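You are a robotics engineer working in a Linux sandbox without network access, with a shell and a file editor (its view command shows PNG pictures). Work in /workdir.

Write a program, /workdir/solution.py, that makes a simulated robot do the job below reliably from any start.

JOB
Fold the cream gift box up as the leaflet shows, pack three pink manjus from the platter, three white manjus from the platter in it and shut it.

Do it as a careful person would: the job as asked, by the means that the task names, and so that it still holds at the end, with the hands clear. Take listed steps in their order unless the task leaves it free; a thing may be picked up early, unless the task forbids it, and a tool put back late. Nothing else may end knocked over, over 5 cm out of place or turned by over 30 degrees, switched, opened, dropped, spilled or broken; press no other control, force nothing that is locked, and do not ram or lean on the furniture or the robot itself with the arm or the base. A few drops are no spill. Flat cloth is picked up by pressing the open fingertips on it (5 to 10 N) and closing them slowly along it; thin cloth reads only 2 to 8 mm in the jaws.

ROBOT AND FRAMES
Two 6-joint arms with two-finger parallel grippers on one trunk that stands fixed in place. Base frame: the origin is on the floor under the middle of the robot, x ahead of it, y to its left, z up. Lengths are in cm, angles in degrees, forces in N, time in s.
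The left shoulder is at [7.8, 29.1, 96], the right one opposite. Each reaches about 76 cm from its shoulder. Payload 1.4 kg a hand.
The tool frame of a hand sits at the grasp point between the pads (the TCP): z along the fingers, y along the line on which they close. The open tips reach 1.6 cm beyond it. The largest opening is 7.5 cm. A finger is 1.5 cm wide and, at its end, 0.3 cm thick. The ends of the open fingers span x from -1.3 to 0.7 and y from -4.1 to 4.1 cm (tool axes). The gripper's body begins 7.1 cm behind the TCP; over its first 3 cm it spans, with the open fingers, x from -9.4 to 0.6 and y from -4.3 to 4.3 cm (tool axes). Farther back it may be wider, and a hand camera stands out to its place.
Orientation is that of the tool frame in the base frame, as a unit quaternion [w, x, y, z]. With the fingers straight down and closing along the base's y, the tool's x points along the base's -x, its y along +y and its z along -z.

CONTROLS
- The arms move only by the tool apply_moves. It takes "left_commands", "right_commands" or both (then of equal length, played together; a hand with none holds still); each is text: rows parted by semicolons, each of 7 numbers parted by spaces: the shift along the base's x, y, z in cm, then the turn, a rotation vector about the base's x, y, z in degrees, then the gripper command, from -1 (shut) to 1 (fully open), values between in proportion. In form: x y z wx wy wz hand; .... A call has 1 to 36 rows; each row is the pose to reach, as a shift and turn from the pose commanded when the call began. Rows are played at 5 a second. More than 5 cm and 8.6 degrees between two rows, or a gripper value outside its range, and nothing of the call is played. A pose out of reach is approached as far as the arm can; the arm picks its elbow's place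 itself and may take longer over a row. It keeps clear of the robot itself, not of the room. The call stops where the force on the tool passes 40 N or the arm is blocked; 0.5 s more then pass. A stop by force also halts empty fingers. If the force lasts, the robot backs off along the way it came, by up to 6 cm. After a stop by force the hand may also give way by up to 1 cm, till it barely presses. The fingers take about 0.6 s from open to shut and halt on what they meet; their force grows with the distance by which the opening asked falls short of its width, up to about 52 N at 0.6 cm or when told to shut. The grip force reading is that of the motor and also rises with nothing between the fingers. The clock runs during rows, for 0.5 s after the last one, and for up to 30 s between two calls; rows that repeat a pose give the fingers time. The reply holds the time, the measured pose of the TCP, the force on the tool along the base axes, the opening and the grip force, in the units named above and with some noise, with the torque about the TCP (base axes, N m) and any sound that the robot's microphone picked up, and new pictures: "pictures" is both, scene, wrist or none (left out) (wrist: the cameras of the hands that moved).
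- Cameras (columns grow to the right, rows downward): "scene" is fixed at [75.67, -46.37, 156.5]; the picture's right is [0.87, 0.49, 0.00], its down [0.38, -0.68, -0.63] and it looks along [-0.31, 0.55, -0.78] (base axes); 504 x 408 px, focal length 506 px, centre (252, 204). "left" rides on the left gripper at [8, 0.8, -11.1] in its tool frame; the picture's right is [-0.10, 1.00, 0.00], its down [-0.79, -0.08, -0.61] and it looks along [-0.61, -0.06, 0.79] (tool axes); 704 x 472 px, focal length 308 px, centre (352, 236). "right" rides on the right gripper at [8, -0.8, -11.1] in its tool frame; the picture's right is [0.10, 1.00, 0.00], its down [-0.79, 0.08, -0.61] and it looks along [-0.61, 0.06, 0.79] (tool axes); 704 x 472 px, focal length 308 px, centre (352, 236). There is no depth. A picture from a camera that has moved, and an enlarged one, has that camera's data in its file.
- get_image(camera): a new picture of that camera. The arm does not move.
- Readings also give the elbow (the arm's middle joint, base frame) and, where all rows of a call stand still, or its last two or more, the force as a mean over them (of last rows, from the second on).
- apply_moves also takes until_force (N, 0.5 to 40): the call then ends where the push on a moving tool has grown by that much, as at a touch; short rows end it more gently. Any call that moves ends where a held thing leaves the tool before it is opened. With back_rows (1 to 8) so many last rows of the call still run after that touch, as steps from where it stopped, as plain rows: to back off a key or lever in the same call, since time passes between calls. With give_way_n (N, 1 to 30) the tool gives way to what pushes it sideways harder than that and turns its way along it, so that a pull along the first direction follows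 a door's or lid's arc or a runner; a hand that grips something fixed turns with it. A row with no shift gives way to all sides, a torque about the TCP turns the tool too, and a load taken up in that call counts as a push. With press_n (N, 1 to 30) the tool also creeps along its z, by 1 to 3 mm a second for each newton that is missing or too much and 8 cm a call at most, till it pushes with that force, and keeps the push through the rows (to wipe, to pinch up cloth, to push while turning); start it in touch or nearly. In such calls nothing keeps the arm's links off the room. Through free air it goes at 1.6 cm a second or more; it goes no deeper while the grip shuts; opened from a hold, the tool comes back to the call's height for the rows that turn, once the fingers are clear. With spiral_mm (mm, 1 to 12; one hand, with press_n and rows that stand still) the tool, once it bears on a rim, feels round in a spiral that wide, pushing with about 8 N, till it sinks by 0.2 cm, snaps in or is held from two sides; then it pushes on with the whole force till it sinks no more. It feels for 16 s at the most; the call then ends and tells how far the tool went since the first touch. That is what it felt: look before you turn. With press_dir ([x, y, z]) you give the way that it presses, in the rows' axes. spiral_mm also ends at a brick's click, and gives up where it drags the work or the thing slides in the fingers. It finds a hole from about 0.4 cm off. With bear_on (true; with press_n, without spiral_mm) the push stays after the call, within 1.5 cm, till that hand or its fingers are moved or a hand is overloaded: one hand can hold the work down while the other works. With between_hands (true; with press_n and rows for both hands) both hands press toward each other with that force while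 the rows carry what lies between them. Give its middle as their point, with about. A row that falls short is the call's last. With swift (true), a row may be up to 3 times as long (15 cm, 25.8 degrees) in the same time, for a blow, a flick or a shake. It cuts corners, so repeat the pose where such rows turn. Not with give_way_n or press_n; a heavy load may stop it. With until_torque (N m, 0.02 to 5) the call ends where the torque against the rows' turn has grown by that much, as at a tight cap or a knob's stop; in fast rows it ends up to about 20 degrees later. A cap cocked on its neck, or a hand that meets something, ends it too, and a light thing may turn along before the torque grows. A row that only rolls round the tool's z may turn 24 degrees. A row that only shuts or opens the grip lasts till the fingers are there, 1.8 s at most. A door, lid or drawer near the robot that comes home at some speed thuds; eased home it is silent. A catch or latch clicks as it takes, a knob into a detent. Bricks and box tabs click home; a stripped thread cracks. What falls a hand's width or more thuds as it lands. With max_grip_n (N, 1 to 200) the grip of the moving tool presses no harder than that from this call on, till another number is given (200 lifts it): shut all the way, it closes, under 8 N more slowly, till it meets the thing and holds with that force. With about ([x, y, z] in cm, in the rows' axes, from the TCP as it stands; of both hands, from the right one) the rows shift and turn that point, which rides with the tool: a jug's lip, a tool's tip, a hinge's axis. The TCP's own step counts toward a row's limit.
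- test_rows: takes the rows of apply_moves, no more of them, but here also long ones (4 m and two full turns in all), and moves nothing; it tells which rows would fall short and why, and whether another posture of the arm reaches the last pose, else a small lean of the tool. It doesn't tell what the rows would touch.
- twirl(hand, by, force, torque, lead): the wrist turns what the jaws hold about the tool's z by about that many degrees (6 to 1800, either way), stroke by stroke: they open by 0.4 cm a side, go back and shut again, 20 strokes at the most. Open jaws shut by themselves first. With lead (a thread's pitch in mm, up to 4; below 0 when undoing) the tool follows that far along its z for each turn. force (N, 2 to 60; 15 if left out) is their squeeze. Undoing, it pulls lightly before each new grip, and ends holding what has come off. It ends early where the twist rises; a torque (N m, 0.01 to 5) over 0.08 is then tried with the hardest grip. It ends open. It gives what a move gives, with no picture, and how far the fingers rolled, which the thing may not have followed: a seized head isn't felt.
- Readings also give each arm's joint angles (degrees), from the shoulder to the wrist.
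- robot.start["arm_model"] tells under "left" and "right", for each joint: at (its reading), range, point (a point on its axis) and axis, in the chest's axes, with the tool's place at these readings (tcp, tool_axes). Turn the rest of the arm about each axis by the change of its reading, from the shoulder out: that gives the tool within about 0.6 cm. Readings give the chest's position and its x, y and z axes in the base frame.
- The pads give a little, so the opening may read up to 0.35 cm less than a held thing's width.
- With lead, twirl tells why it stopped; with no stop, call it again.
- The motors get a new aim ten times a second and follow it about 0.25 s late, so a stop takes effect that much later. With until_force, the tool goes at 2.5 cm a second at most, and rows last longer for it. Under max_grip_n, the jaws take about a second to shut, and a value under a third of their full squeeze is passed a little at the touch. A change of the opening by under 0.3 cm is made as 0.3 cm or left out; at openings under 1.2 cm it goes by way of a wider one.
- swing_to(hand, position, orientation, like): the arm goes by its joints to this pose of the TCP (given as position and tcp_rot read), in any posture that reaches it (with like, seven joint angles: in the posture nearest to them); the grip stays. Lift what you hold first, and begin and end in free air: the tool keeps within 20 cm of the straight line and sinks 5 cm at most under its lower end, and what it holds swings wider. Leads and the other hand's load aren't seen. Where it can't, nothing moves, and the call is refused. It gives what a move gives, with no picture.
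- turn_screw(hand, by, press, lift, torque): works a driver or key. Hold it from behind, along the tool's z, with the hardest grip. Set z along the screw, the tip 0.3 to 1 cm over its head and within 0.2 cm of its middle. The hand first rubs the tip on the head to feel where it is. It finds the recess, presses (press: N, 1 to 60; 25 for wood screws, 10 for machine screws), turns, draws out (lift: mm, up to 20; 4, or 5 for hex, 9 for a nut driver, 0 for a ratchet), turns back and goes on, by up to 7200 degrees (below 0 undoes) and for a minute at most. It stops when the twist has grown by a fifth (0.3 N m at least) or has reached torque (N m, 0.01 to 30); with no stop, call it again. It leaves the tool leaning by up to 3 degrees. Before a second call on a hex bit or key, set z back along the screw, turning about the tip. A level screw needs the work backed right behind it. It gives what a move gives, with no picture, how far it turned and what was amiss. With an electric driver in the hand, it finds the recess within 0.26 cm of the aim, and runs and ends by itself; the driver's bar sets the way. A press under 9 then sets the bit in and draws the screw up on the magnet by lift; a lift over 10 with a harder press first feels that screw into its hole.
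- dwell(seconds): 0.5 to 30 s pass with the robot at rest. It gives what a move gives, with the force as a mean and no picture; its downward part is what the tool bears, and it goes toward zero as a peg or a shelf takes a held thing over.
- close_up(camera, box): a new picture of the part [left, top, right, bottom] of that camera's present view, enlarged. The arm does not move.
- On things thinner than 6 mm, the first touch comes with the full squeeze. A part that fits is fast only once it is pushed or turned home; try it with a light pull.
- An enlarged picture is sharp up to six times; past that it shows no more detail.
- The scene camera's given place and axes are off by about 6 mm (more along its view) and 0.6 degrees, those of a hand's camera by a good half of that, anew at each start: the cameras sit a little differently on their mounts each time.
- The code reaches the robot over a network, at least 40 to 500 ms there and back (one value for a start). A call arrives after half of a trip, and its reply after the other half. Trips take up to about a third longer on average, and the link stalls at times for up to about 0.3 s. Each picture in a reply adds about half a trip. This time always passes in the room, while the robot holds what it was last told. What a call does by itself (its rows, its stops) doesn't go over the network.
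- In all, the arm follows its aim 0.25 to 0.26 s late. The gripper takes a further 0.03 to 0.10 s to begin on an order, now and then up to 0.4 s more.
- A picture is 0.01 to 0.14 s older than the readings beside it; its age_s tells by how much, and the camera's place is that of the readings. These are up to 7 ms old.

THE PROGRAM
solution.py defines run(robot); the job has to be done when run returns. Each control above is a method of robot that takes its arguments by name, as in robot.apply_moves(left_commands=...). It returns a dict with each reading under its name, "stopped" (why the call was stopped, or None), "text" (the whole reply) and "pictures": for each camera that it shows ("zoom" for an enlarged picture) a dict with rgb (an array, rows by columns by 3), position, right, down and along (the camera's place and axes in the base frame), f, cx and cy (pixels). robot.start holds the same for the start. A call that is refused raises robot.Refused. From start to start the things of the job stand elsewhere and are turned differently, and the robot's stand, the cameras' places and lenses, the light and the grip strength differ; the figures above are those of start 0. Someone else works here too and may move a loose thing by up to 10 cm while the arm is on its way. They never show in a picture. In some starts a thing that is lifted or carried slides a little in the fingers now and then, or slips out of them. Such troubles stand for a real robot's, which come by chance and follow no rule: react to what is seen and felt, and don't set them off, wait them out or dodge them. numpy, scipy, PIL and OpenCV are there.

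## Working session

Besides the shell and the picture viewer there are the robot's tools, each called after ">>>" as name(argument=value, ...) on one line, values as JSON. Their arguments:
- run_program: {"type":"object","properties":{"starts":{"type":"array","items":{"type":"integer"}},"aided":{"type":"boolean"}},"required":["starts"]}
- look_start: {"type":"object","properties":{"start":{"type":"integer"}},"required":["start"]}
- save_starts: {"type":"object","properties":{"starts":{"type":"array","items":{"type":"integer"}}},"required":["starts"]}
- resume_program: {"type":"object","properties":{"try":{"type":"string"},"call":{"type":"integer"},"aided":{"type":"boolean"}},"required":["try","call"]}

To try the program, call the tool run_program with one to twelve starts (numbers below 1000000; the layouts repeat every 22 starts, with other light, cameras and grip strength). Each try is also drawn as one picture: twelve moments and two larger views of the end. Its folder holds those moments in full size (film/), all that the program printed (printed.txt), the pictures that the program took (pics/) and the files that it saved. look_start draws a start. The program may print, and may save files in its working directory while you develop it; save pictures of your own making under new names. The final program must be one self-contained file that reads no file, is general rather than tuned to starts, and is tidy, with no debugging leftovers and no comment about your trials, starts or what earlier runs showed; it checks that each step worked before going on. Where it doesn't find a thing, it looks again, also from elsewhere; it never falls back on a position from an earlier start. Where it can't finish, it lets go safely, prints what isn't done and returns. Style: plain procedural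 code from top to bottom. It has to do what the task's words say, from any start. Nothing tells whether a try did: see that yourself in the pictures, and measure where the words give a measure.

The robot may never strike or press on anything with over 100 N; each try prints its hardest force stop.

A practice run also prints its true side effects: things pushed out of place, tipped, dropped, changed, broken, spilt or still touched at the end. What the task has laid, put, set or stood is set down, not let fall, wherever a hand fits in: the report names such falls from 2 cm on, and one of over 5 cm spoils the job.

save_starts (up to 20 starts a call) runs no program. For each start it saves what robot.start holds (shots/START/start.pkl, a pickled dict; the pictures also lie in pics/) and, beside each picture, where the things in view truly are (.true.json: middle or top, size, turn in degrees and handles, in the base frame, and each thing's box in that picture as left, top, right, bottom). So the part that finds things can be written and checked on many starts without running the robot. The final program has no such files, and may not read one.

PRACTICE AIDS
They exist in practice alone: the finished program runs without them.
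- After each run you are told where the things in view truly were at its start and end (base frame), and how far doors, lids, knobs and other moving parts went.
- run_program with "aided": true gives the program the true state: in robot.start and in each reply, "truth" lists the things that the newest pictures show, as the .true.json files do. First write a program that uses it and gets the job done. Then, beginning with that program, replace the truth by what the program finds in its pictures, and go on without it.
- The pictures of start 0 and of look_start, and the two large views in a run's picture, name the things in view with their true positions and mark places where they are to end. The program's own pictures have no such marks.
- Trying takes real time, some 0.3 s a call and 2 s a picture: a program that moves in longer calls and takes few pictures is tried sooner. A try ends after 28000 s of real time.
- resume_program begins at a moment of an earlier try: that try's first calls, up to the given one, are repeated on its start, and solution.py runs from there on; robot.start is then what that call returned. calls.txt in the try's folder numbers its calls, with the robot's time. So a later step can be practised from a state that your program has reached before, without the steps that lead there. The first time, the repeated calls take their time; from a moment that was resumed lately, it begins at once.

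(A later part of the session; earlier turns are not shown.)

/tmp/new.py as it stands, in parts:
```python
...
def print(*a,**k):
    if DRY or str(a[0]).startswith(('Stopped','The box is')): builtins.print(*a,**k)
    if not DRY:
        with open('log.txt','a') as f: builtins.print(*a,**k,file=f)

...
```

>>> run_program(starts=[133,134,135,136,139,140,142,143,144,145,151,160])

```text
start 133: the program ran to its end; ended at 1976 s after 879 calls; force stops 1, the hardest at 40 N; side effects: pink manju was dropped, not set down; pink manju was let fall 5 cm into its place; picture: runs/115_start133/film.png
truly, at the start (base frame, cm): cream gift box middle [37.8, 17.5, 72.1], turned -50.0 degrees; pink manju middle [48.6, -6.6, 74.2], turned -45.0 degrees; cream gift box inside top [38.0, 17.6, 72.3], turned -50.0 degrees; pink manju middle [54.1, -1.1, 74.2], turned -45.0 degrees; pink manju middle [59.6, 4.5, 74.2], turned -45.0 degrees; white manju middle [54.2, -12.2, 74.2], turned -45.0 degrees; white manju middle [65.3, -1.2, 74.2], turned -45.0 degrees; white manju middle [59.8, -6.7, 74.2], turned -45.0 degrees; cream gift box front wall middle [30.0, 10.9, 72.1], turned to -0.0 degrees (shut 90.0, open 0.0); cream gift box wall top middle [27.8, 9.1, 72.1], turned to -0.0 degrees (shut 90.0, open 0.0); cream gift box left front ear middle [21.8, 20.6, 72.1], turned to -0.0 degrees (shut 90.0, open 0.0); cream gift box inner wall middle [25.6, 7.2, 72.1], turned to -0.0 degrees (shut 90.0, open 0.0); cream gift box left side middle [29.6, 27.2, 72.1], turned to 0.0 degrees (shut 90.0, open 0.0); cream gift box right front ear middle [38.2, 1.2, 72.1], turned to -0.0 degrees (shut 90.0, open 0.0); cream gift box back wall middle [45.6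, 24.1, 72.1], turned to -0.0 degrees (shut 90.0, open 0.0); cream gift box right side middle [46.0, 7.8, 72.1], turned to 0.0 degrees (shut 90.0, open 0.0)
truly, at the end (base frame, cm): cream gift box middle [36.5, 8.2, 72.1], turned -46.0 degrees; pink manju middle [45.3, -3.3, 73.5], turned 117.0 degrees; cream gift box inside top [36.6, 8.3, 72.3], turned -46.0 degrees; pink manju middle [34.6, 6.6, 73.7], turned -24.0 degrees; pink manju middle [38.3, 1.8, 73.7], turned -120.0 degrees; white manju middle [54.2, -12.2, 74.2], turned -45.0 degrees; white manju middle [65.3, -1.2, 74.2], turned -45.0 degrees; white manju middle [59.8, -6.7, 74.2], turned -45.0 degrees; cream gift box left lid wing middle [43.6, 28.4, 77.6], turned to 93.1 degrees (shut 90.0, open 0.0); cream gift box left back ear middle [36.7, 18.5, 74.7], turned to 90.4 degrees (shut 90.0, open 0.0); cream gift box left side middle [29.4, 15.5, 74.7], turned to 90.8 degrees (shut 90.0, open 0.0); cream gift box lid flap middle [55.5, 26.6, 79.7], turned to 67.2 degrees (shut 90.0, open 0.0); cream gift box lid middle [50.4, 21.7, 75.6], turned to -0.3 degrees (shut 90.0, open 0.0); cream gift box back wall middle [43.7, 15.2, 72.9], turned to 16.6 degrees (shut 90.0, open 0.0); gift box leaflet middle [67.5, 46.3, 85.3], turned -45.0 degrees
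truly, parts that move: cream gift box front wall turns from 90 (shut) to 0 (open) degrees: -0 at the start, -0 to 90.6 on the way, 89.5 at the end; cream gift box wall top turns from 90 (shut) to 0 (open) degrees: -0 at the start, -0 to 87.3 on the way, 87 at the end; cream gift box left front ear turns from 90 (shut) to 0 (open) degrees: -0 at the start, -15.7 to 149.2 on the way, 89.6 at the end; cream gift box inner wall turns from 90 (shut) to 0 (open) degrees: -0 at the start, -0 to 124 on the way, 92.2 at the end; cream gift box left side turns from 90 (shut) to 0 (open) degrees: 0 at the start, 0 to 141.9 on the way, 90.8 at the end; cream gift box right front ear turns from 90 (shut) to 0 (open) degrees: -0 at the start, -17.7 to 148.6 on the way, 89.6 at the end; cream gift box back wall turns from 90 (shut) to 0 (open) degrees: -0 at the start, -0.7 to 42.4 on the way, 16.6 at the end; cream gift box right side turns from 90 (shut) to 0 (open) degrees: 0 at the start, 0 to 142.6 on the way, 90.1 at the end
Trying to fold the left front ear: the move ended early: stopped in row 1 (right hand): the force on the tool passed its limit at 40 N (the readings are from after the stop); the commanded pose is now the measured one
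Trying to fold the tuck flap: the left hand is held up
Trying to pack a pink manju: what was held has left the fingers
Stopped: could not pack a pink manju. Not done: pack the pink manjus; pack the white manjus; leave the platter at its place; shut the box.

start 134: the program ran to its end; ended at 1458 s after 512 calls; force stops 0; side effects: none; picture: runs/115_start134/film.png
truly, at the start (base frame, cm): cream gift box middle [43.3, 12.2, 72.1], turned -40.0 degrees; pink manju middle [55.7, -13.6, 74.2], turned -45.0 degrees; cream gift box inside top [43.4, 12.4, 72.3], turned -40.0 degrees; pink manju middle [61.2, -8.1, 74.2], turned -45.0 degrees; pink manju middle [66.7, -2.6, 74.2], turned -45.0 degrees; white manju middle [72.3, -8.3, 74.2], turned -45.0 degrees; white manju middle [61.3, -19.3, 74.2], turned -45.0 degrees; white manju middle [66.8, -13.8, 74.2], turned -45.0 degrees; cream gift box left front ear middle [27.0, 12.5, 72.1], turned to -0.0 degrees (shut 90.0, open 0.0); cream gift box left side middle [33.6, 20.4, 72.1], turned to 0.0 degrees (shut 90.0, open 0.0); cream gift box front wall middle [36.8, 4.4, 72.1], turned to -0.0 degrees (shut 90.0, open 0.0); cream gift box wall top middle [34.9, 2.2, 72.1], turned to -0.0 degrees (shut 90.0, open 0.0); cream gift box inner wall middle [33.1, 0.0, 72.1], turned to -0.0 degrees (shut 90.0, open 0.0); cream gift box left back ear middle [40.1, 28.2, 72.1], turned to 0.0 degrees (shut 90.0, open 0.0); cream gift box back wall middle [49.9, 20.1, 72.1], turned to -0.0 degrees (shut 90.0, open 0.0); cream gift box right front ear middle [46.5, -3.8, 72.1], turned to -0.0 degrees (shut 90.0, open 0.0)
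truly, at the end (base frame, cm): cream gift box middle [36.2, 8.7, 72.1], turned -45.0 degrees; cream gift box inside top [36.3, 8.8, 72.3], turned -45.0 degrees; pink manju middle [38.4, 2.4, 73.7], turned -31.0 degrees; pink manju middle [39.0, 11.4, 73.7], turned -19.0 degrees; white manju middle [34.6, 15.6, 73.7], turned -7.0 degrees; white manju middle [30.0, 10.9, 73.7], turned -3.0 degrees; cream gift box left side middle [29.1, 15.9, 74.7], turned to 90.5 degrees (shut 90.0, open 0.0); cream gift box back wall middle [41.7, 14.2, 74.7], turned to 87.7 degrees (shut 90.0, open 0.0); cream gift box lid middle [36.7, 9.2, 77.0], turned to 94.4 degrees (shut 90.0, open 0.0)
truly, parts that move: cream gift box left front ear turns from 90 (shut) to 0 (open) degrees: -0 at the start, -10.2 to 149.9 on the way, 89.6 at the end; cream gift box left side turns from 90 (shut) to 0 (open) degrees: 0 at the start, 0 to 139.5 on the way, 90.5 at the end; cream gift box front wall turns from 90 (shut) to 0 (open) degrees: -0 at the start, -0 to 90.6 on the way, 89.4 at the end; cream gift box wall top turns from 90 (shut) to 0 (open) degrees: -0 at the start, -0 to 87 on the way, 86.4 at the end; cream gift box inner wall turns from 90 (shut) to 0 (open) degrees: -0 at the start, -0 to 125.6 on the way, 92.7 at the end; cream gift box left back ear turns from 90 (shut) to 0 (open) degrees: 0 at the start, -10.2 to 153.6 on the way, 89.6 at the end; cream gift box back wall turns from 90 (shut) to 0 (open) degrees: -0 at the start, -1 to 90.5 on the way, 87.7 at the end; cream gift box right front ear turns from 90 (shut) to 0 (open) degrees: -0 at the start, -11.9 to 148.4 on the way, 89.6 at the end
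Trying to fold the right wing: the left hand is held up
Trying to pack a pink manju: the hand does not see the manju at its place
The box is folded, packed and shut.

start 135: the program ran to its end; ended at 2049 s after 684 calls; force stops 0; side effects: none; picture: runs/115_start135/film.png
truly, at the start (base frame, cm): cream gift box middle [44.0, 18.0, 72.1], turned -45.0 degrees; pink manju middle [66.7, 4.5, 74.2], turned -45.0 degrees; cream gift box inside top [44.2, 18.2, 72.3], turned -45.0 degrees; pink manju middle [55.6, -6.6, 74.2], turned -45.0 degrees; pink manju middle [61.2, -1.1, 74.2], turned -45.0 degrees; white manju middle [61.3, -12.2, 74.2], turned -45.0 degrees; white manju middle [72.3, -1.2, 74.2], turned -45.0 degrees; white manju middle [66.8, -6.7, 74.2], turned -45.0 degrees; cream gift box left front ear middle [27.8, 19.8, 72.1], turned to -0.0 degrees (shut 90.0, open 0.0); cream gift box front wall middle [36.8, 10.8, 72.1], turned to -0.0 degrees (shut 90.0, open 0.0); cream gift box wall top middle [34.7, 8.8, 72.1], turned to -0.0 degrees (shut 90.0, open 0.0); cream gift box inner wall middle [32.7, 6.8, 72.1], turned to -0.0 degrees (shut 90.0, open 0.0); cream gift box left side middle [35.1, 27.1, 72.1], turned to 0.0 degrees (shut 90.0, open 0.0); cream gift box right front ear middle [45.7, 1.8, 72.1], turned to -0.0 degrees (shut 90.0, open 0.0); cream gift box left back ear middle [42.3, 34.2, 72.1], turned to 0.0 degrees (shut 90.0, open 0.0); cream gift box back wall middle [51.3, 25.2, 72.1], turned to -0.0 degrees (shut 90.0, open 0.0)
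truly, at the end (base frame, cm): white manju middle [30.8, 9.8, 73.7], turned -70.0 degrees; cream gift box left side middle [29.1, 15.6, 74.7], turned to 91.0 degrees (shut 90.0, open 0.0); cream gift box back wall middle [41.7, 13.9, 74.7], turned to 87.7 degrees (shut 90.0, open 0.0); cream gift box lid middle [36.7, 8.9, 77.0], turned to 94.4 degrees (shut 90.0, open 0.0)
truly, parts that move: cream gift box left front ear turns from 90 (shut) to 0 (open) degrees: -0 at the start, -11.2 to 149.9 on the way, 89.6 at the end; cream gift box front wall turns from 90 (shut) to 0 (open) degrees: -0 at the start, -0 to 90.6 on the way, 89.4 at the end; cream gift box wall top turns from 90 (shut) to 0 (open) degrees: -0 at the start, -0 to 88.6 on the way, 87.9 at the end; cream gift box inner wall turns from 90 (shut) to 0 (open) degrees: -0 at the start, -0 to 121.9 on the way, 91.2 at the end; cream gift box left side turns from 90 (shut) to 0 (open) degrees: 0 at the start, 0 to 140 on the way, 91 at the end; cream gift box right front ear turns from 90 (shut) to 0 (open) degrees: -0 at the start, -13.9 to 148.2 on the way, 89.6 at the end; cream gift box left back ear turns from 90 (shut) to 0 (open) degrees: 0 at the start, -11.1 to 153.6 on the way, 89.8 at the end; cream gift box back wall turns from 90 (shut) to 0 (open) degrees: -0 at the start, -1 to 90.5 on the way, 87.7 at the end
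Trying to fold the right wing: the left hand is held up
The box is folded, packed and shut.

start 136: the program ran to its end; ended at 1298 s after 508 calls; force stops 0; side effects: none; picture: runs/115_start136/film.png
truly, at the start (base frame, cm): cream gift box middle [34.5, 21.4, 72.1], turned -49.0 degrees; pink manju middle [54.1, -1.1, 74.2], turned -45.0 degrees; cream gift box inside top [34.6, 21.6, 72.3], turned -49.0 degrees; pink manju middle [59.6, 4.5, 74.2], turned -45.0 degrees; pink manju middle [48.6, -6.6, 74.2], turned -45.0 degrees; white manju middle [59.8, -6.7, 74.2], turned -45.0 degrees; white manju middle [54.2, -12.2, 74.2], turned -45.0 degrees; white manju middle [65.3, -1.2, 74.2], turned -45.0 degrees; cream gift box front wall middle [26.7, 14.8, 72.1], turned to -0.0 degrees (shut 90.0, open 0.0); cream gift box wall top middle [24.6, 12.9, 72.1], turned to -0.0 degrees (shut 90.0, open 0.0); cream gift box right front ear middle [35.0, 5.1, 72.1], turned to -0.0 degrees (shut 90.0, open 0.0); cream gift box inner wall middle [22.4, 11.1, 72.1], turned to -0.0 degrees (shut 90.0, open 0.0); cream gift box right side middle [42.8, 11.8, 72.1], turned to 0.0 degrees (shut 90.0, open 0.0); cream gift box left front ear middle [18.5, 24.4, 72.1], turned to -0.0 degrees (shut 90.0, open 0.0); cream gift box back wall middle [42.3, 28.1, 72.1], turned to -0.0 degrees (shut 90.0, open 0.0); cream gift box left side middle [26.2, 31.1, 72.1], turned to 0.0 degrees (shut 90.0, open 0.0)
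truly, at the end (base frame, cm): cream gift box middle [36.0, 9.2, 72.1], turned -45.0 degrees; white manju middle [30.5, 10.9, 73.7], turned -70.0 degrees; cream gift box left side middle [28.9, 16.3, 74.7], turned to 90.7 degrees (shut 90.0, open 0.0); cream gift box back wall middle [41.5, 14.6, 74.7], turned to 87.7 degrees (shut 90.0, open 0.0); cream gift box lid middle [36.5, 9.7, 77.0], turned to 94.4 degrees (shut 90.0, open 0.0); gift box leaflet middle [69.6, 45.5, 85.3], turned -45.0 degrees
truly, parts that move: cream gift box front wall turns from 90 (shut) to 0 (open) degrees: -0 at the start, -0 to 90.6 on the way, 89.4 at the end; cream gift box wall top turns from 90 (shut) to 0 (open) degrees: -0 at the start, -0 to 85.5 on the way, 84.9 at the end; cream gift box right front ear turns from 90 (shut) to 0 (open) degrees: -0 at the start, -10.8 to 148.3 on the way, 89.6 at the end; cream gift box inner wall turns from 90 (shut) to 0 (open) degrees: -0 at the start, -0 to 123.2 on the way, 94.2 at the end; cream gift box right side turns from 90 (shut) to 0 (open) degrees: 0 at the start, 0 to 139.8 on the way, 89.7 at the end; cream gift box left front ear turns from 90 (shut) to 0 (open) degrees: -0 at the start, -12.6 to 149.9 on the way, 89.6 at the end; cream gift box back wall turns from 90 (shut) to 0 (open) degrees: -0 at the start, -1.1 to 90.5 on the way, 87.7 at the end; cream gift box left side turns from 90 (shut) to 0 (open) degrees: 0 at the start, 0 to 140.6 on the way, 90.7 at the end
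The box is folded, packed and shut.

start 139: the program ran to its end; ended at 1526 s after 561 calls; force stops 0; side effects: none; picture: runs/115_start139/film.png
truly, at the start (base frame, cm): cream gift box middle [33.8, 19.6, 72.1], turned -45.0 degrees; pink manju middle [45.0, -3.0, 74.2], turned -45.0 degrees; cream gift box inside top [33.9, 19.7, 72.3], turned -45.0 degrees; pink manju middle [50.6, 2.5, 74.2], turned -45.0 degrees; pink manju middle [56.1, 8.0, 74.2], turned -45.0 degrees; white manju middle [61.7, 2.3, 74.2], turned -45.0 degrees; white manju middle [56.2, -3.2, 74.2], turned -45.0 degrees; white manju middle [50.7, -8.7, 74.2], turned -45.0 degrees; cream gift box front wall middle [26.5, 12.4, 72.1], turned to -0.0 degrees (shut 90.0, open 0.0); cream gift box wall top middle [24.5, 10.3, 72.1], turned to -0.0 degrees (shut 90.0, open 0.0); cream gift box inner wall middle [22.5, 8.3, 72.1], turned to -0.0 degrees (shut 90.0, open 0.0); cream gift box left side middle [24.8, 28.6, 72.1], turned to 0.0 degrees (shut 90.0, open 0.0); cream gift box left front ear middle [17.5, 21.3, 72.1], turned to -0.0 degrees (shut 90.0, open 0.0); cream gift box back wall middle [41.0, 26.8, 72.1], turned to -0.0 degrees (shut 90.0, open 0.0); cream gift box right side middle [42.7, 10.6, 72.1], turned to 0.0 degrees (shut 90.0, open 0.0); cream gift box right front ear middle [35.5, 3.4, 72.1], turned to -0.0 degrees (shut 90.0, open 0.0)
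truly, at the end (base frame, cm): cream gift box middle [35.1, 10.1, 72.1], turned -45.0 degrees; pink manju middle [36.9, 3.6, 73.7], turned -108.0 degrees; white manju middle [37.5, 12.7, 73.7], turned -19.0 degrees; white manju middle [41.7, 8.0, 73.7], turned -65.0 degrees; white manju middle [33.1, 16.9, 73.7], turned 30.0 degrees; cream gift box left side middle [28.0, 17.3, 74.7], turned to 89.7 degrees (shut 90.0, open 0.0); cream gift box back wall middle [40.7, 15.5, 74.7], turned to 87.7 degrees (shut 90.0, open 0.0); gift box leaflet middle [65.7, 49.9, 85.3], turned -44.0 degrees; cream gift box lid middle [35.6, 10.5, 76.9], turned to 94.8 degrees (shut 90.0, open 0.0); cream gift box right back ear middle [45.5, 10.0, 74.7], turned to 89.5 degrees (shut 90.0, open 0.0); cream gift box wall top middle [29.9, 4.9, 77.3], turned to 88.5 degrees (shut 90.0, open 0.0); cream gift box lid flap middle [30.5, 5.5, 74.5], turned to 84.9 degrees (shut 90.0, open 0.0)
truly, parts that move: cream gift box front wall turns from 90 (shut) to 0 (open) degrees: -0 at the start, -0 to 90.6 on the way, 89.4 at the end; cream gift box wall top turns from 90 (shut) to 0 (open) degrees: -0 at the start, -0 to 89.3 on the way, 88.5 at the end; cream gift box inner wall turns from 90 (shut) to 0 (open) degrees: -0 at the start, -0 to 122.3 on the way, 90.6 at the end; cream gift box left side turns from 90 (shut) to 0 (open) degrees: 0 at the start, 0 to 138.5 on the way, 89.7 at the end; cream gift box left front ear turns from 90 (shut) to 0 (open) degrees: -0 at the start, -1.2 to 149.4 on the way, 89.6 at the end; cream gift box back wall turns from 90 (shut) to 0 (open) degrees: -0 at the start, -1 to 90.5 on the way, 87.7 at the end; cream gift box right side turns from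 90 (shut) to 0 (open) degrees: 0 at the start, 0 to 139.9 on the way, 89.7 at the end; cream gift box right front ear turns from 90 (shut) to 0 (open) degrees: -0 at the start, -11 to 147.5 on the way, 89.6 at the end
Trying to fold the right side: the right hand is held up
Trying to pack a pink manju: the hand does not see the manju at its place
Trying to pack a white manju: the hand does not see the manju at its place
The box is folded, packed and shut.

start 140: the program ran to its end; ended at 1506 s after 554 calls; force stops 0; side effects: none; picture: runs/115_start140/film.png
truly, at the start (base frame, cm): cream gift box middle [44.1, 11.7, 72.1], turned -50.0 degrees; pink manju middle [55.6, -13.6, 74.2], turned -45.0 degrees; cream gift box inside top [44.3, 11.8, 72.3], turned -50.0 degrees; pink manju middle [66.7, -2.6, 74.2], turned -45.0 degrees; pink manju middle [61.2, -8.1, 74.2], turned -45.0 degrees; white manju middle [61.3, -19.3, 74.2], turned -45.0 degrees; white manju middle [72.3, -8.3, 74.2], turned -45.0 degrees; white manju middle [66.8, -13.8, 74.2], turned -45.0 degrees; cream gift box left front ear middle [28.1, 14.7, 72.1], turned to -0.0 degrees (shut 90.0, open 0.0); cream gift box front wall middle [36.4, 5.0, 72.1], turned to -0.0 degrees (shut 90.0, open 0.0); cream gift box wall top middle [34.2, 3.2, 72.1], turned to -0.0 degrees (shut 90.0, open 0.0); cream gift box inner wall middle [32.0, 1.3, 72.1], turned to -0.0 degrees (shut 90.0, open 0.0); cream gift box left side middle [35.9, 21.4, 72.1], turned to 0.0 degrees (shut 90.0, open 0.0); cream gift box right front ear middle [44.6, -4.6, 72.1], turned to -0.0 degrees (shut 90.0, open 0.0); cream gift box left back ear middle [43.6, 27.9, 72.1], turned to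 0.0 degrees (shut 90.0, open 0.0); cream gift box back wall middle [51.9, 18.3, 72.1], turned to -0.0 degrees (shut 90.0, open 0.0)
truly, at the end (base frame, cm): cream gift box middle [35.6, 8.3, 72.1], turned -44.0 degrees; cream gift box inside top [35.7, 8.4, 72.3], turned -44.0 degrees; pink manju middle [29.1, 10.3, 73.7], turned 13.0 degrees; pink manju middle [38.3, 11.3, 73.7], turned -13.0 degrees; white manju middle [42.5, 6.2, 73.7], turned -69.0 degrees; white manju middle [38.3, 2.6, 73.7], turned -13.0 degrees; cream gift box left back ear middle [35.5, 18.6, 74.7], turned to 89.6 degrees (shut 90.0, open 0.0); cream gift box left lid wing middle [29.0, 15.2, 75.2], turned to 91.9 degrees (shut 90.0, open 0.0); cream gift box left side middle [28.3, 15.3, 74.7], turned to 90.4 degrees (shut 90.0, open 0.0); cream gift box back wall middle [41.0, 13.8, 74.7], turned to 87.6 degrees (shut 90.0, open 0.0); cream gift box lid middle [36.1, 8.8, 77.2], turned to 92.9 degrees (shut 90.0, open 0.0)
truly, parts that move: cream gift box left front ear turns from 90 (shut) to 0 (open) degrees: -0 at the start, -11.3 to 150.2 on the way, 89.6 at the end; cream gift box front wall turns from 90 (shut) to 0 (open) degrees: -0 at the start, -0 to 90.6 on the way, 89.4 at the end; cream gift box wall top turns from 90 (shut) to 0 (open) degrees: -0 at the start, -0 to 89.2 on the way, 87.4 at the end; cream gift box inner wall turns from 90 (shut) to 0 (open) degrees: -0 at the start, -0.1 to 127.3 on the way, 91.7 at the end; cream gift box left side turns from 90 (shut) to 0 (open) degrees: 0 at the start, 0 to 140 on the way, 90.4 at the end; cream gift box right front ear turns from 90 (shut) to 0 (open) degrees: -0 at the start, -14.3 to 147.9 on the way, 89.6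 at the end; cream gift box left back ear turns from 90 (shut) to 0 (open) degrees: 0 at the start, -11.3 to 153.2 on the way, 89.6 at the end; cream gift box back wall turns from 90 (shut) to 0 (open) degrees: -0 at the start, -1 to 90.5 on the way, 87.6 at the end
Trying to fold the right wing: the left hand is held up
Trying to pack a pink manju: what was held has left the fingers
The box is folded, packed and shut.

start 142: the program ran to its end; ended at 1548 s after 550 calls; force stops 0; side effects: none; picture: runs/115_start142/film.png
truly, at the start (base frame, cm): cream gift box middle [39.4, 16.1, 72.1], turned -50.0 degrees; pink manju middle [52.1, -10.1, 74.2], turned -45.0 degrees; cream gift box inside top [39.5, 16.2, 72.3], turned -50.0 degrees; pink manju middle [57.6, -4.6, 74.2], turned -45.0 degrees; pink manju middle [63.1, 0.9, 74.2], turned -45.0 degrees; white manju middle [68.8, -4.7, 74.2], turned -45.0 degrees; white manju middle [57.8, -15.8, 74.2], turned -45.0 degrees; white manju middle [63.3, -10.2, 74.2], turned -45.0 degrees; cream gift box right front ear middle [39.7, -0.2, 72.1], turned to -0.0 degrees (shut 90.0, open 0.0); cream gift box inner wall middle [27.2, 5.8, 72.1], turned to -0.0 degrees (shut 90.0, open 0.0); cream gift box wall top middle [29.3, 7.6, 72.1], turned to -0.0 degrees (shut 90.0, open 0.0); cream gift box front wall middle [31.6, 9.5, 72.1], turned to -0.0 degrees (shut 90.0, open 0.0); cream gift box left front ear middle [23.3, 19.2, 72.1], turned to -0.0 degrees (shut 90.0, open 0.0); cream gift box left side middle [31.2, 25.8, 72.1], turned to 0.0 degrees (shut 90.0, open 0.0); cream gift box right side middle [47.6, 6.4, 72.1], turned to 0.0 degrees (shut 90.0, open 0.0); platter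 middle [60.5, -7.4, 72.4], turned -45.0 degrees
truly, at the end (base frame, cm): pink manju middle [37.6, 2.4, 73.7], turned -104.0 degrees; white manju middle [37.5, 12.1, 73.7], turned -7.0 degrees; white manju middle [32.7, 16.3, 73.7], turned 41.0 degrees; white manju middle [41.7, 7.0, 73.7], turned -36.0 degrees; cream gift box left side middle [27.8, 16.3, 74.7], turned to 90.4 degrees (shut 90.0, open 0.0); cream gift box back wall middle [40.5, 14.9, 74.7], turned to 87.5 degrees (shut 90.0, open 0.0); cream gift box lid middle [35.6, 9.8, 77.3], turned to 92.4 degrees (shut 90.0, open 0.0)
truly, parts that move: cream gift box right front ear turns from 90 (shut) to 0 (open) degrees: -0 at the start, -13.3 to 148.9 on the way, 89.6 at the end; cream gift box inner wall turns from 90 (shut) to 0 (open) degrees: -0 at the start, -0 to 128.2 on the way, 93.7 at the end; cream gift box wall top turns from 90 (shut) to 0 (open) degrees: -0 at the start, -0 to 86 on the way, 85.4 at the end; cream gift box front wall turns from 90 (shut) to 0 (open) degrees: -0 at the start, -0 to 90.6 on the way, 89.4 at the end; cream gift box left front ear turns from 90 (shut) to 0 (open) degrees: -0 at the start, -15.9 to 149.8 on the way, 89.6 at the end; cream gift box left side turns from 90 (shut) to 0 (open) degrees: 0 at the start, 0 to 142 on the way, 90.4 at the end; cream gift box right side turns from 90 (shut) to 0 (open) degrees: 0 at the start, 0 to 141 on the way, 89.6 at the end; cream gift box left back ear turns from 90 (shut) to 0 (open) degrees: 0 at the start, -15.9 to 153.3 on the way, 89.5 at the end
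Trying to pack a white manju: the hand does not see the manju at its place
The box is folded, packed and shut.

start 143: the program ran to its end; ended at 1428 s after 509 calls; force stops 0; side effects: none; picture: runs/115_start143/film.png
truly, at the start (base frame, cm): cream gift box middle [37.5, 18.6, 72.1], turned -45.0 degrees; pink manju middle [54.1, -1.1, 74.2], turned -45.0 degrees; cream gift box inside top [37.6, 18.7, 72.3], turned -45.0 degrees; pink manju middle [59.6, 4.5, 74.2], turned -45.0 degrees; pink manju middle [48.6, -6.6, 74.2], turned -45.0 degrees; white manju middle [65.3, -1.2, 74.2], turned -45.0 degrees; white manju middle [59.8, -6.7, 74.2], turned -45.0 degrees; white manju middle [54.2, -12.2, 74.2], turned -45.0 degrees; cream gift box inner wall middle [26.2, 7.4, 72.1], turned to -0.0 degrees (shut 90.0, open 0.0); cream gift box wall top middle [28.2, 9.4, 72.1], turned to -0.0 degrees (shut 90.0, open 0.0); cream gift box front wall middle [30.3, 11.4, 72.1], turned to -0.0 degrees (shut 90.0, open 0.0); cream gift box left front ear middle [21.3, 20.4, 72.1], turned to -0.0 degrees (shut 90.0, open 0.0); cream gift box right front ear middle [39.2, 2.4, 72.1], turned to -0.0 degrees (shut 90.0, open 0.0); cream gift box left side middle [28.6, 27.6, 72.1], turned to 0.0 degrees (shut 90.0, open 0.0); cream gift box right side middle [46.5, 9.6, 72.1], turned to 0.0 degrees (shut 90.0, open 0.0); cream gift box back wall middle [44.8, 25.8, 72.1], turned to -0.0 degrees (shut 90.0, open 0.0)
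truly, at the end (base frame, cm): cream gift box middle [36.0, 9.0, 72.1], turned -45.0 degrees; white manju middle [30.6, 10.3, 73.7], turned -71.0 degrees; cream gift box left side middle [28.9, 16.2, 74.7], turned to 90.4 degrees (shut 90.0, open 0.0); cream gift box back wall middle [41.5, 14.5, 74.7], turned to 87.7 degrees (shut 90.0, open 0.0); cream gift box lid middle [36.5, 9.5, 77.0], turned to 94.4 degrees (shut 90.0, open 0.0); gift box leaflet middle [69.0, 46.0, 85.3], turned -44.0 degrees
truly, parts that move: cream gift box inner wall turns from 90 (shut) to 0 (open) degrees: -0 at the start, -0 to 126.3 on the way, 95 at the end; cream gift box wall top turns from 90 (shut) to 0 (open) degrees: -0 at the start, -0 to 84.6 on the way, 84.1 at the end; cream gift box front wall turns from 90 (shut) to 0 (open) degrees: -0 at the start, -0 to 90.6 on the way, 89.5 at the end; cream gift box left front ear turns from 90 (shut) to 0 (open) degrees: -0 at the start, -13.8 to 150 on the way, 89.6 at the end; cream gift box right front ear turns from 90 (shut) to 0 (open) degrees: -0 at the start, -16.2 to 148.7 on the way, 89.6 at the end; cream gift box left side turns from 90 (shut) to 0 (open) degrees: 0 at the start, 0 to 141.2 on the way, 90.4 at the end; cream gift box right side turns from 90 (shut) to 0 (open) degrees: 0 at the start, 0 to 142.1 on the way, 89.8 at the end; cream gift box back wall turns from 90 (shut) to 0 (open) degrees: -0 at the start, -1 to 90.5 on the way, 87.7 at the end
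The box is folded, packed and shut.

start 144: the program ran to its end; ended at 1279 s after 482 calls; force stops 0; side effects: none; picture: runs/115_start144/film.png
truly, at the start (base frame, cm): cream gift box middle [38.2, 17.8, 72.1], turned -44.0 degrees; pink manju middle [54.1, -1.1, 74.2], turned -45.0 degrees; cream gift box inside top [38.3, 17.9, 72.3], turned -44.0 degrees; pink manju middle [59.6, 4.5, 74.2], turned -45.0 degrees; pink manju middle [48.6, -6.6, 74.2], turned -45.0 degrees; white manju middle [54.2, -12.2, 74.2], turned -45.0 degrees; white manju middle [59.8, -6.7, 74.2], turned -45.0 degrees; white manju middle [65.3, -1.2, 74.2], turned -45.0 degrees; cream gift box front wall middle [31.1, 10.4, 72.1], turned to -0.0 degrees (shut 90.0, open 0.0); cream gift box left front ear middle [22.0, 19.3, 72.1], turned to -0.0 degrees (shut 90.0, open 0.0); cream gift box wall top middle [29.1, 8.4, 72.1], turned to -0.0 degrees (shut 90.0, open 0.0); cream gift box left side middle [29.1, 26.6, 72.1], turned to 0.0 degrees (shut 90.0, open 0.0); cream gift box inner wall middle [27.1, 6.3, 72.1], turned to -0.0 degrees (shut 90.0, open 0.0); cream gift box back wall middle [45.3, 25.1, 72.1], turned to -0.0 degrees (shut 90.0, open 0.0); cream gift box right front ear middle [40.2, 1.6, 72.1], turned to -0.0 degrees (shut 90.0, open 0.0); cream gift box left back ear middle [36.2, 33.9, 72.1], turned to 0.0 degrees (shut 90.0, open 0.0)
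truly, at the end (base frame, cm): cream gift box middle [35.8, 8.2, 72.1], turned -45.0 degrees; white manju middle [30.1, 10.1, 73.7], turned -69.0 degrees; cream gift box left side middle [28.6, 15.3, 74.7], turned to 90.6 degrees (shut 90.0, open 0.0); cream gift box back wall middle [41.2, 13.7, 74.7], turned to 87.6 degrees (shut 90.0, open 0.0); cream gift box lid middle [36.3, 8.7, 77.1], turned to 93.5 degrees (shut 90.0, open 0.0); gift box leaflet middle [68.5, 47.0, 85.3], turned -45.0 degrees
truly, parts that move: cream gift box front wall turns from 90 (shut) to 0 (open) degrees: -0 at the start, -0 to 90.6 on the way, 89.4 at the end; cream gift box left front ear turns from 90 (shut) to 0 (open) degrees: -0 at the start, -12 to 149.9 on the way, 89.6 at the end; cream gift box wall top turns from 90 (shut) to 0 (open) degrees: -0 at the start, -0 to 87.5 on the way, 86.8 at the end; cream gift box left side turns from 90 (shut) to 0 (open) degrees: 0 at the start, 0 to 140.4 on the way, 90.6 at the end; cream gift box inner wall turns from 90 (shut) to 0 (open) degrees: -0 at the start, -0 to 124.3 on the way, 92.2 at the end; cream gift box back wall turns from 90 (shut) to 0 (open) degrees: -0 at the start, -1.1 to 90.5 on the way, 87.6 at the end; cream gift box right front ear turns from 90 (shut) to 0 (open) degrees: -0 at the start, -13.5 to 148.9 on the way, 89.6 at the end; cream gift box left back ear turns from 90 (shut) to 0 (open) degrees: 0 at the start, -12 to 153.2 on the way, 89.5 at the end
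The box is folded, packed and shut.

start 145: the program ran to its end; ended at 1343 s after 526 calls; force stops 0; side effects: none; picture: runs/115_start145/film.png
truly, at the start (base frame, cm): cream gift box middle [38.2, 16.0, 72.1], turned -45.0 degrees; pink manju middle [59.6, 4.5, 74.2], turned -45.0 degrees; cream gift box inside top [38.3, 16.1, 72.3], turned -45.0 degrees; pink manju middle [54.1, -1.1, 74.2], turned -45.0 degrees; pink manju middle [48.6, -6.6, 74.2], turned -45.0 degrees; white manju middle [59.8, -6.7, 74.2], turned -45.0 degrees; white manju middle [54.2, -12.2, 74.2], turned -45.0 degrees; white manju middle [65.3, -1.2, 74.2], turned -45.0 degrees; cream gift box front wall middle [30.9, 8.8, 72.1], turned to -0.0 degrees (shut 90.0, open 0.0); cream gift box wall top middle [28.9, 6.8, 72.1], turned to -0.0 degrees (shut 90.0, open 0.0); cream gift box left front ear middle [22.0, 17.8, 72.1], turned to -0.0 degrees (shut 90.0, open 0.0); cream gift box left side middle [29.3, 25.1, 72.1], turned to 0.0 degrees (shut 90.0, open 0.0); cream gift box inner wall middle [26.9, 4.8, 72.1], turned to -0.0 degrees (shut 90.0, open 0.0); cream gift box back wall middle [45.5, 23.2, 72.1], turned to -0.0 degrees (shut 90.0, open 0.0); cream gift box left back ear middle [36.5, 32.2, 72.1], turned to 0.0 degrees (shut 90.0, open 0.0); cream gift box right front ear middle [39.8, -0.2, 72.1], turned to -0.0 degrees (shut 90.0, open 0.0)
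truly, at the end (base frame, cm): white manju middle [31.2, 10.3, 73.7], turned -85.0 degrees; cream gift box left side middle [29.4, 16.1, 74.7], turned to 90.2 degrees (shut 90.0, open 0.0); cream gift box back wall middle [42.1, 14.7, 74.7], turned to 87.7 degrees (shut 90.0, open 0.0); cream gift box lid middle [37.2, 9.6, 77.0], turned to 94.4 degrees (shut 90.0, open 0.0)
truly, parts that move: cream gift box front wall turns from 90 (shut) to 0 (open) degrees: -0 at the start, -0 to 90.6 on the way, 89.5 at the end; cream gift box wall top turns from 90 (shut) to 0 (open) degrees: -0 at the start, -0 to 83.8 on the way, 83.3 at the end; cream gift box left front ear turns from 90 (shut) to 0 (open) degrees: -0 at the start, -9.8 to 149.7 on the way, 89.6 at the end; cream gift box left side turns from 90 (shut) to 0 (open) degrees: 0 at the start, 0 to 139.3 on the way, 90.2 at the end; cream gift box inner wall turns from 90 (shut) to 0 (open) degrees: -0 at the start, -0 to 122.9 on the way, 95.8 at the end; cream gift box back wall turns from 90 (shut) to 0 (open) degrees: -0 at the start, -1.1 to 90.5 on the way, 87.7 at the end; cream gift box left back ear turns from 90 (shut) to 0 (open) degrees: 0 at the start, -9.7 to 153.8 on the way, 90.1 at the end; cream gift box right front ear turns from 90 (shut) to 0 (open) degrees: -0 at the start, -15.8 to 150.3 on the way, 89.6 at the end
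Trying to fold the right wing: the left hand is held up
Trying to pack a pink manju: what was held has left the fingers
Trying to pack a white manju: what was held has left the fingers
The box is folded, packed and shut.

start 151: the program ran to its end; ended at 1327 s after 501 calls; force stops 0; side effects: none; picture: runs/115_start151/film.png
truly, at the start (base frame, cm): cream gift box middle [42.4, 12.1, 72.1], turned -45.0 degrees; pink manju middle [57.6, -4.6, 74.2], turned -45.0 degrees; cream gift box inside top [42.5, 12.2, 72.3], turned -45.0 degrees; pink manju middle [63.1, 0.9, 74.2], turned -45.0 degrees; pink manju middle [52.1, -10.1, 74.2], turned -45.0 degrees; white manju middle [57.8, -15.8, 74.2], turned -45.0 degrees; white manju middle [63.3, -10.2, 74.2], turned -45.0 degrees; white manju middle [68.8, -4.7, 74.2], turned -45.0 degrees; cream gift box left front ear middle [26.1, 13.9, 72.1], turned to -0.0 degrees (shut 90.0, open 0.0); cream gift box inner wall middle [31.0, 0.9, 72.1], turned to -0.0 degrees (shut 90.0, open 0.0); cream gift box wall top middle [33.1, 2.9, 72.1], turned to -0.0 degrees (shut 90.0, open 0.0); cream gift box right front ear middle [44.0, -4.1, 72.1], turned to -0.0 degrees (shut 90.0, open 0.0); cream gift box front wall middle [35.1, 4.9, 72.1], turned to -0.0 degrees (shut 90.0, open 0.0); cream gift box left side middle [33.4, 21.1, 72.1], turned to 0.0 degrees (shut 90.0, open 0.0); cream gift box left back ear middle [40.6, 28.3, 72.1], turned to 0.0 degrees (shut 90.0, open 0.0); cream gift box right side middle [51.3, 3.1, 72.1], turned to 0.0 degrees (shut 90.0, open 0.0)
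truly, at the end (base frame, cm): pink manju middle [38.0, 2.2, 73.7], turned -110.0 degrees; pink manju middle [38.6, 11.5, 73.7], turned -23.0 degrees; white manju middle [34.2, 15.9, 73.7], turned 43.0 degrees; white manju middle [42.9, 7.0, 73.7], turned -49.0 degrees; white manju middle [30.6, 11.5, 73.7], turned -23.0 degrees; cream gift box left side middle [29.1, 16.3, 74.7], turned to 89.6 degrees (shut 90.0, open 0.0); cream gift box back wall middle [41.8, 14.4, 74.7], turned to 87.6 degrees (shut 90.0, open 0.0); cream gift box lid middle [36.7, 9.5, 77.1], turned to 93.2 degrees (shut 90.0, open 0.0)
truly, parts that move: cream gift box left front ear turns from 90 (shut) to 0 (open) degrees: -0 at the start, -9.9 to 149.5 on the way, 89.6 at the end; cream gift box inner wall turns from 90 (shut) to 0 (open) degrees: -0 at the start, -0 to 130.9 on the way, 96.2 at the end; cream gift box wall top turns from 90 (shut) to 0 (open) degrees: -0 at the start, -0 to 89.1 on the way, 82.9 at the end; cream gift box right front ear turns from 90 (shut) to 0 (open) degrees: -0 at the start, -14 to 147.3 on the way, 89.6 at the end; cream gift box front wall turns from 90 (shut) to 0 (open) degrees: -0 at the start, -0 to 90.6 on the way, 89.5 at the end; cream gift box left side turns from 90 (shut) to 0 (open) degrees: 0 at the start, 0 to 139.4 on the way, 89.6 at the end; cream gift box left back ear turns from 90 (shut) to 0 (open) degrees: 0 at the start, -9.8 to 153.9 on the way, 89.8 at the end; cream gift box right side turns from 90 (shut) to 0 (open) degrees: 0 at the start, 0 to 141.3 on the way, 89.6 at the end
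The box is folded, packed and shut.

start 160: the program ran to its end; ended at 1527 s after 556 calls; force stops 0; side effects: none; picture: runs/115_start160/film.png
truly, at the start (base frame, cm): cream gift box middle [32.2, 23.3, 72.1], turned -54.0 degrees; pink manju middle [45.0, -3.0, 74.2], turned -45.0 degrees; cream gift box inside top [32.3, 23.4, 72.3], turned -54.0 degrees; pink manju middle [56.1, 8.0, 74.2], turned -45.0 degrees; pink manju middle [50.6, 2.5, 74.2], turned -45.0 degrees; white manju middle [50.7, -8.7, 74.2], turned -45.0 degrees; white manju middle [56.2, -3.2, 74.2], turned -45.0 degrees; white manju middle [61.7, 2.3, 74.2], turned -45.0 degrees; cream gift box front wall middle [23.9, 17.3, 72.1], turned to -0.0 degrees (shut 90.0, open 0.0); cream gift box wall top middle [21.5, 15.6, 72.1], turned to -0.0 degrees (shut 90.0, open 0.0); cream gift box right front ear middle [31.3, 7.0, 72.1], turned to -0.0 degrees (shut 90.0, open 0.0); cream gift box inner wall middle [19.2, 14.0, 72.1], turned to -0.0 degrees (shut 90.0, open 0.0); cream gift box right side middle [39.6, 13.0, 72.1], turned to 0.0 degrees (shut 90.0, open 0.0); cream gift box back wall middle [40.5, 29.3, 72.1], turned to -0.0 degrees (shut 90.0, open 0.0); cream gift box left front ear middle [16.4, 27.6, 72.1], turned to -0.0 degrees (shut 90.0, open 0.0); cream gift box left side middle [24.7, 33.6, 72.1], turned to 0.0 degrees (shut 90.0, open 0.0)
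truly, at the end (base frame, cm): cream gift box middle [35.1, 9.4, 72.1], turned -45.0 degrees; white manju middle [42.1, 7.7, 73.7], turned -5.0 degrees; cream gift box left side middle [27.9, 16.6, 74.7], turned to 90.4 degrees (shut 90.0, open 0.0); cream gift box back wall middle [40.6, 14.9, 74.7], turned to 87.7 degrees (shut 90.0, open 0.0); gift box leaflet middle [66.4, 48.5, 85.3], turned -44.0 degrees; cream gift box lid middle [35.6, 9.9, 76.9], turned to 94.7 degrees (shut 90.0, open 0.0); cream gift box wall top middle [29.9, 4.3, 77.3], turned to 87.3 degrees (shut 90.0, open 0.0)
truly, parts that move: cream gift box front wall turns from 90 (shut) to 0 (open) degrees: -0 at the start, -0 to 90.6 on the way, 89.4 at the end; cream gift box wall top turns from 90 (shut) to 0 (open) degrees: -0 at the start, -0 to 89.5 on the way, 87.3 at the end; cream gift box right front ear turns from 90 (shut) to 0 (open) degrees: -0 at the start, -12.4 to 148.5 on the way, 89.6 at the end; cream gift box inner wall turns from 90 (shut) to 0 (open) degrees: -0 at the start, -0 to 126.1 on the way, 91.8 at the end; cream gift box right side turns from 90 (shut) to 0 (open) degrees: 0 at the start, 0 to 140.5 on the way, 89.9 at the end; cream gift box back wall turns from 90 (shut) to 0 (open) degrees: -0 at the start, -0.9 to 90.5 on the way, 87.7 at the end; cream gift box left front ear turns from 90 (shut) to 0 (open) degrees: -0 at the start, -1.1 to 149.8 on the way, 89.6 at the end; cream gift box left side turns from 90 (shut) to 0 (open) degrees: 0 at the start, 0 to 139.5 on the way, 90.4 at the end
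Trying to fold the right side: the right hand is held up
Trying to pack a pink manju: the hand does not see the manju at its place
The box is folded, packed and shut.
```

```bash
cd /workdir && cmp solution.py bak/solution_115.py && echo same && ls runs | tail -20
```

```text
same
110_start137
110_start138
110_start141
111_start129
111_start138
112_start129
113_start129
114_start138
115_start133
115_start134
115_start135
115_start136
115_start139
115_start140
115_start142
115_start143
115_start144
115_start145
115_start151
115_start160
```

```bash
cd /workdir && python3 -c "
from PIL import Image, ImageDraw
ss=[133,134,135,136,139,140,142,143,144,145,151,160]
ims=[]
for s in ss:
    im=Image.open(f'runs/115_start{s}/film.png').convert('RGB')
    print(im.size)
    c=im.crop((73,600,567,1000))
    ImageDraw.Draw(c).text((5,385),str(s),fill=(255,0,0))
    ims.append(c)
W,H=ims[0].size
for k in range(2):
    m=Image.new('RGB',(W*3,H*2))
    for i,c in enumerate(ims[k*6:k*6+6]): m.paste(c,((i%3)*W,(i//3)*H))
    m.save(f'/tmp/end115_{k}.png')
"
```

```text
(1280, 1000)
(1280, 1000)
(1280, 1000)
(1280, 1000)
(1280, 1000)
(1280, 1000)
(1280, 1000)
(1280, 1000)
(1280, 1000)
(1280, 1000)
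(1280, 1000)
(1280, 1000)
```

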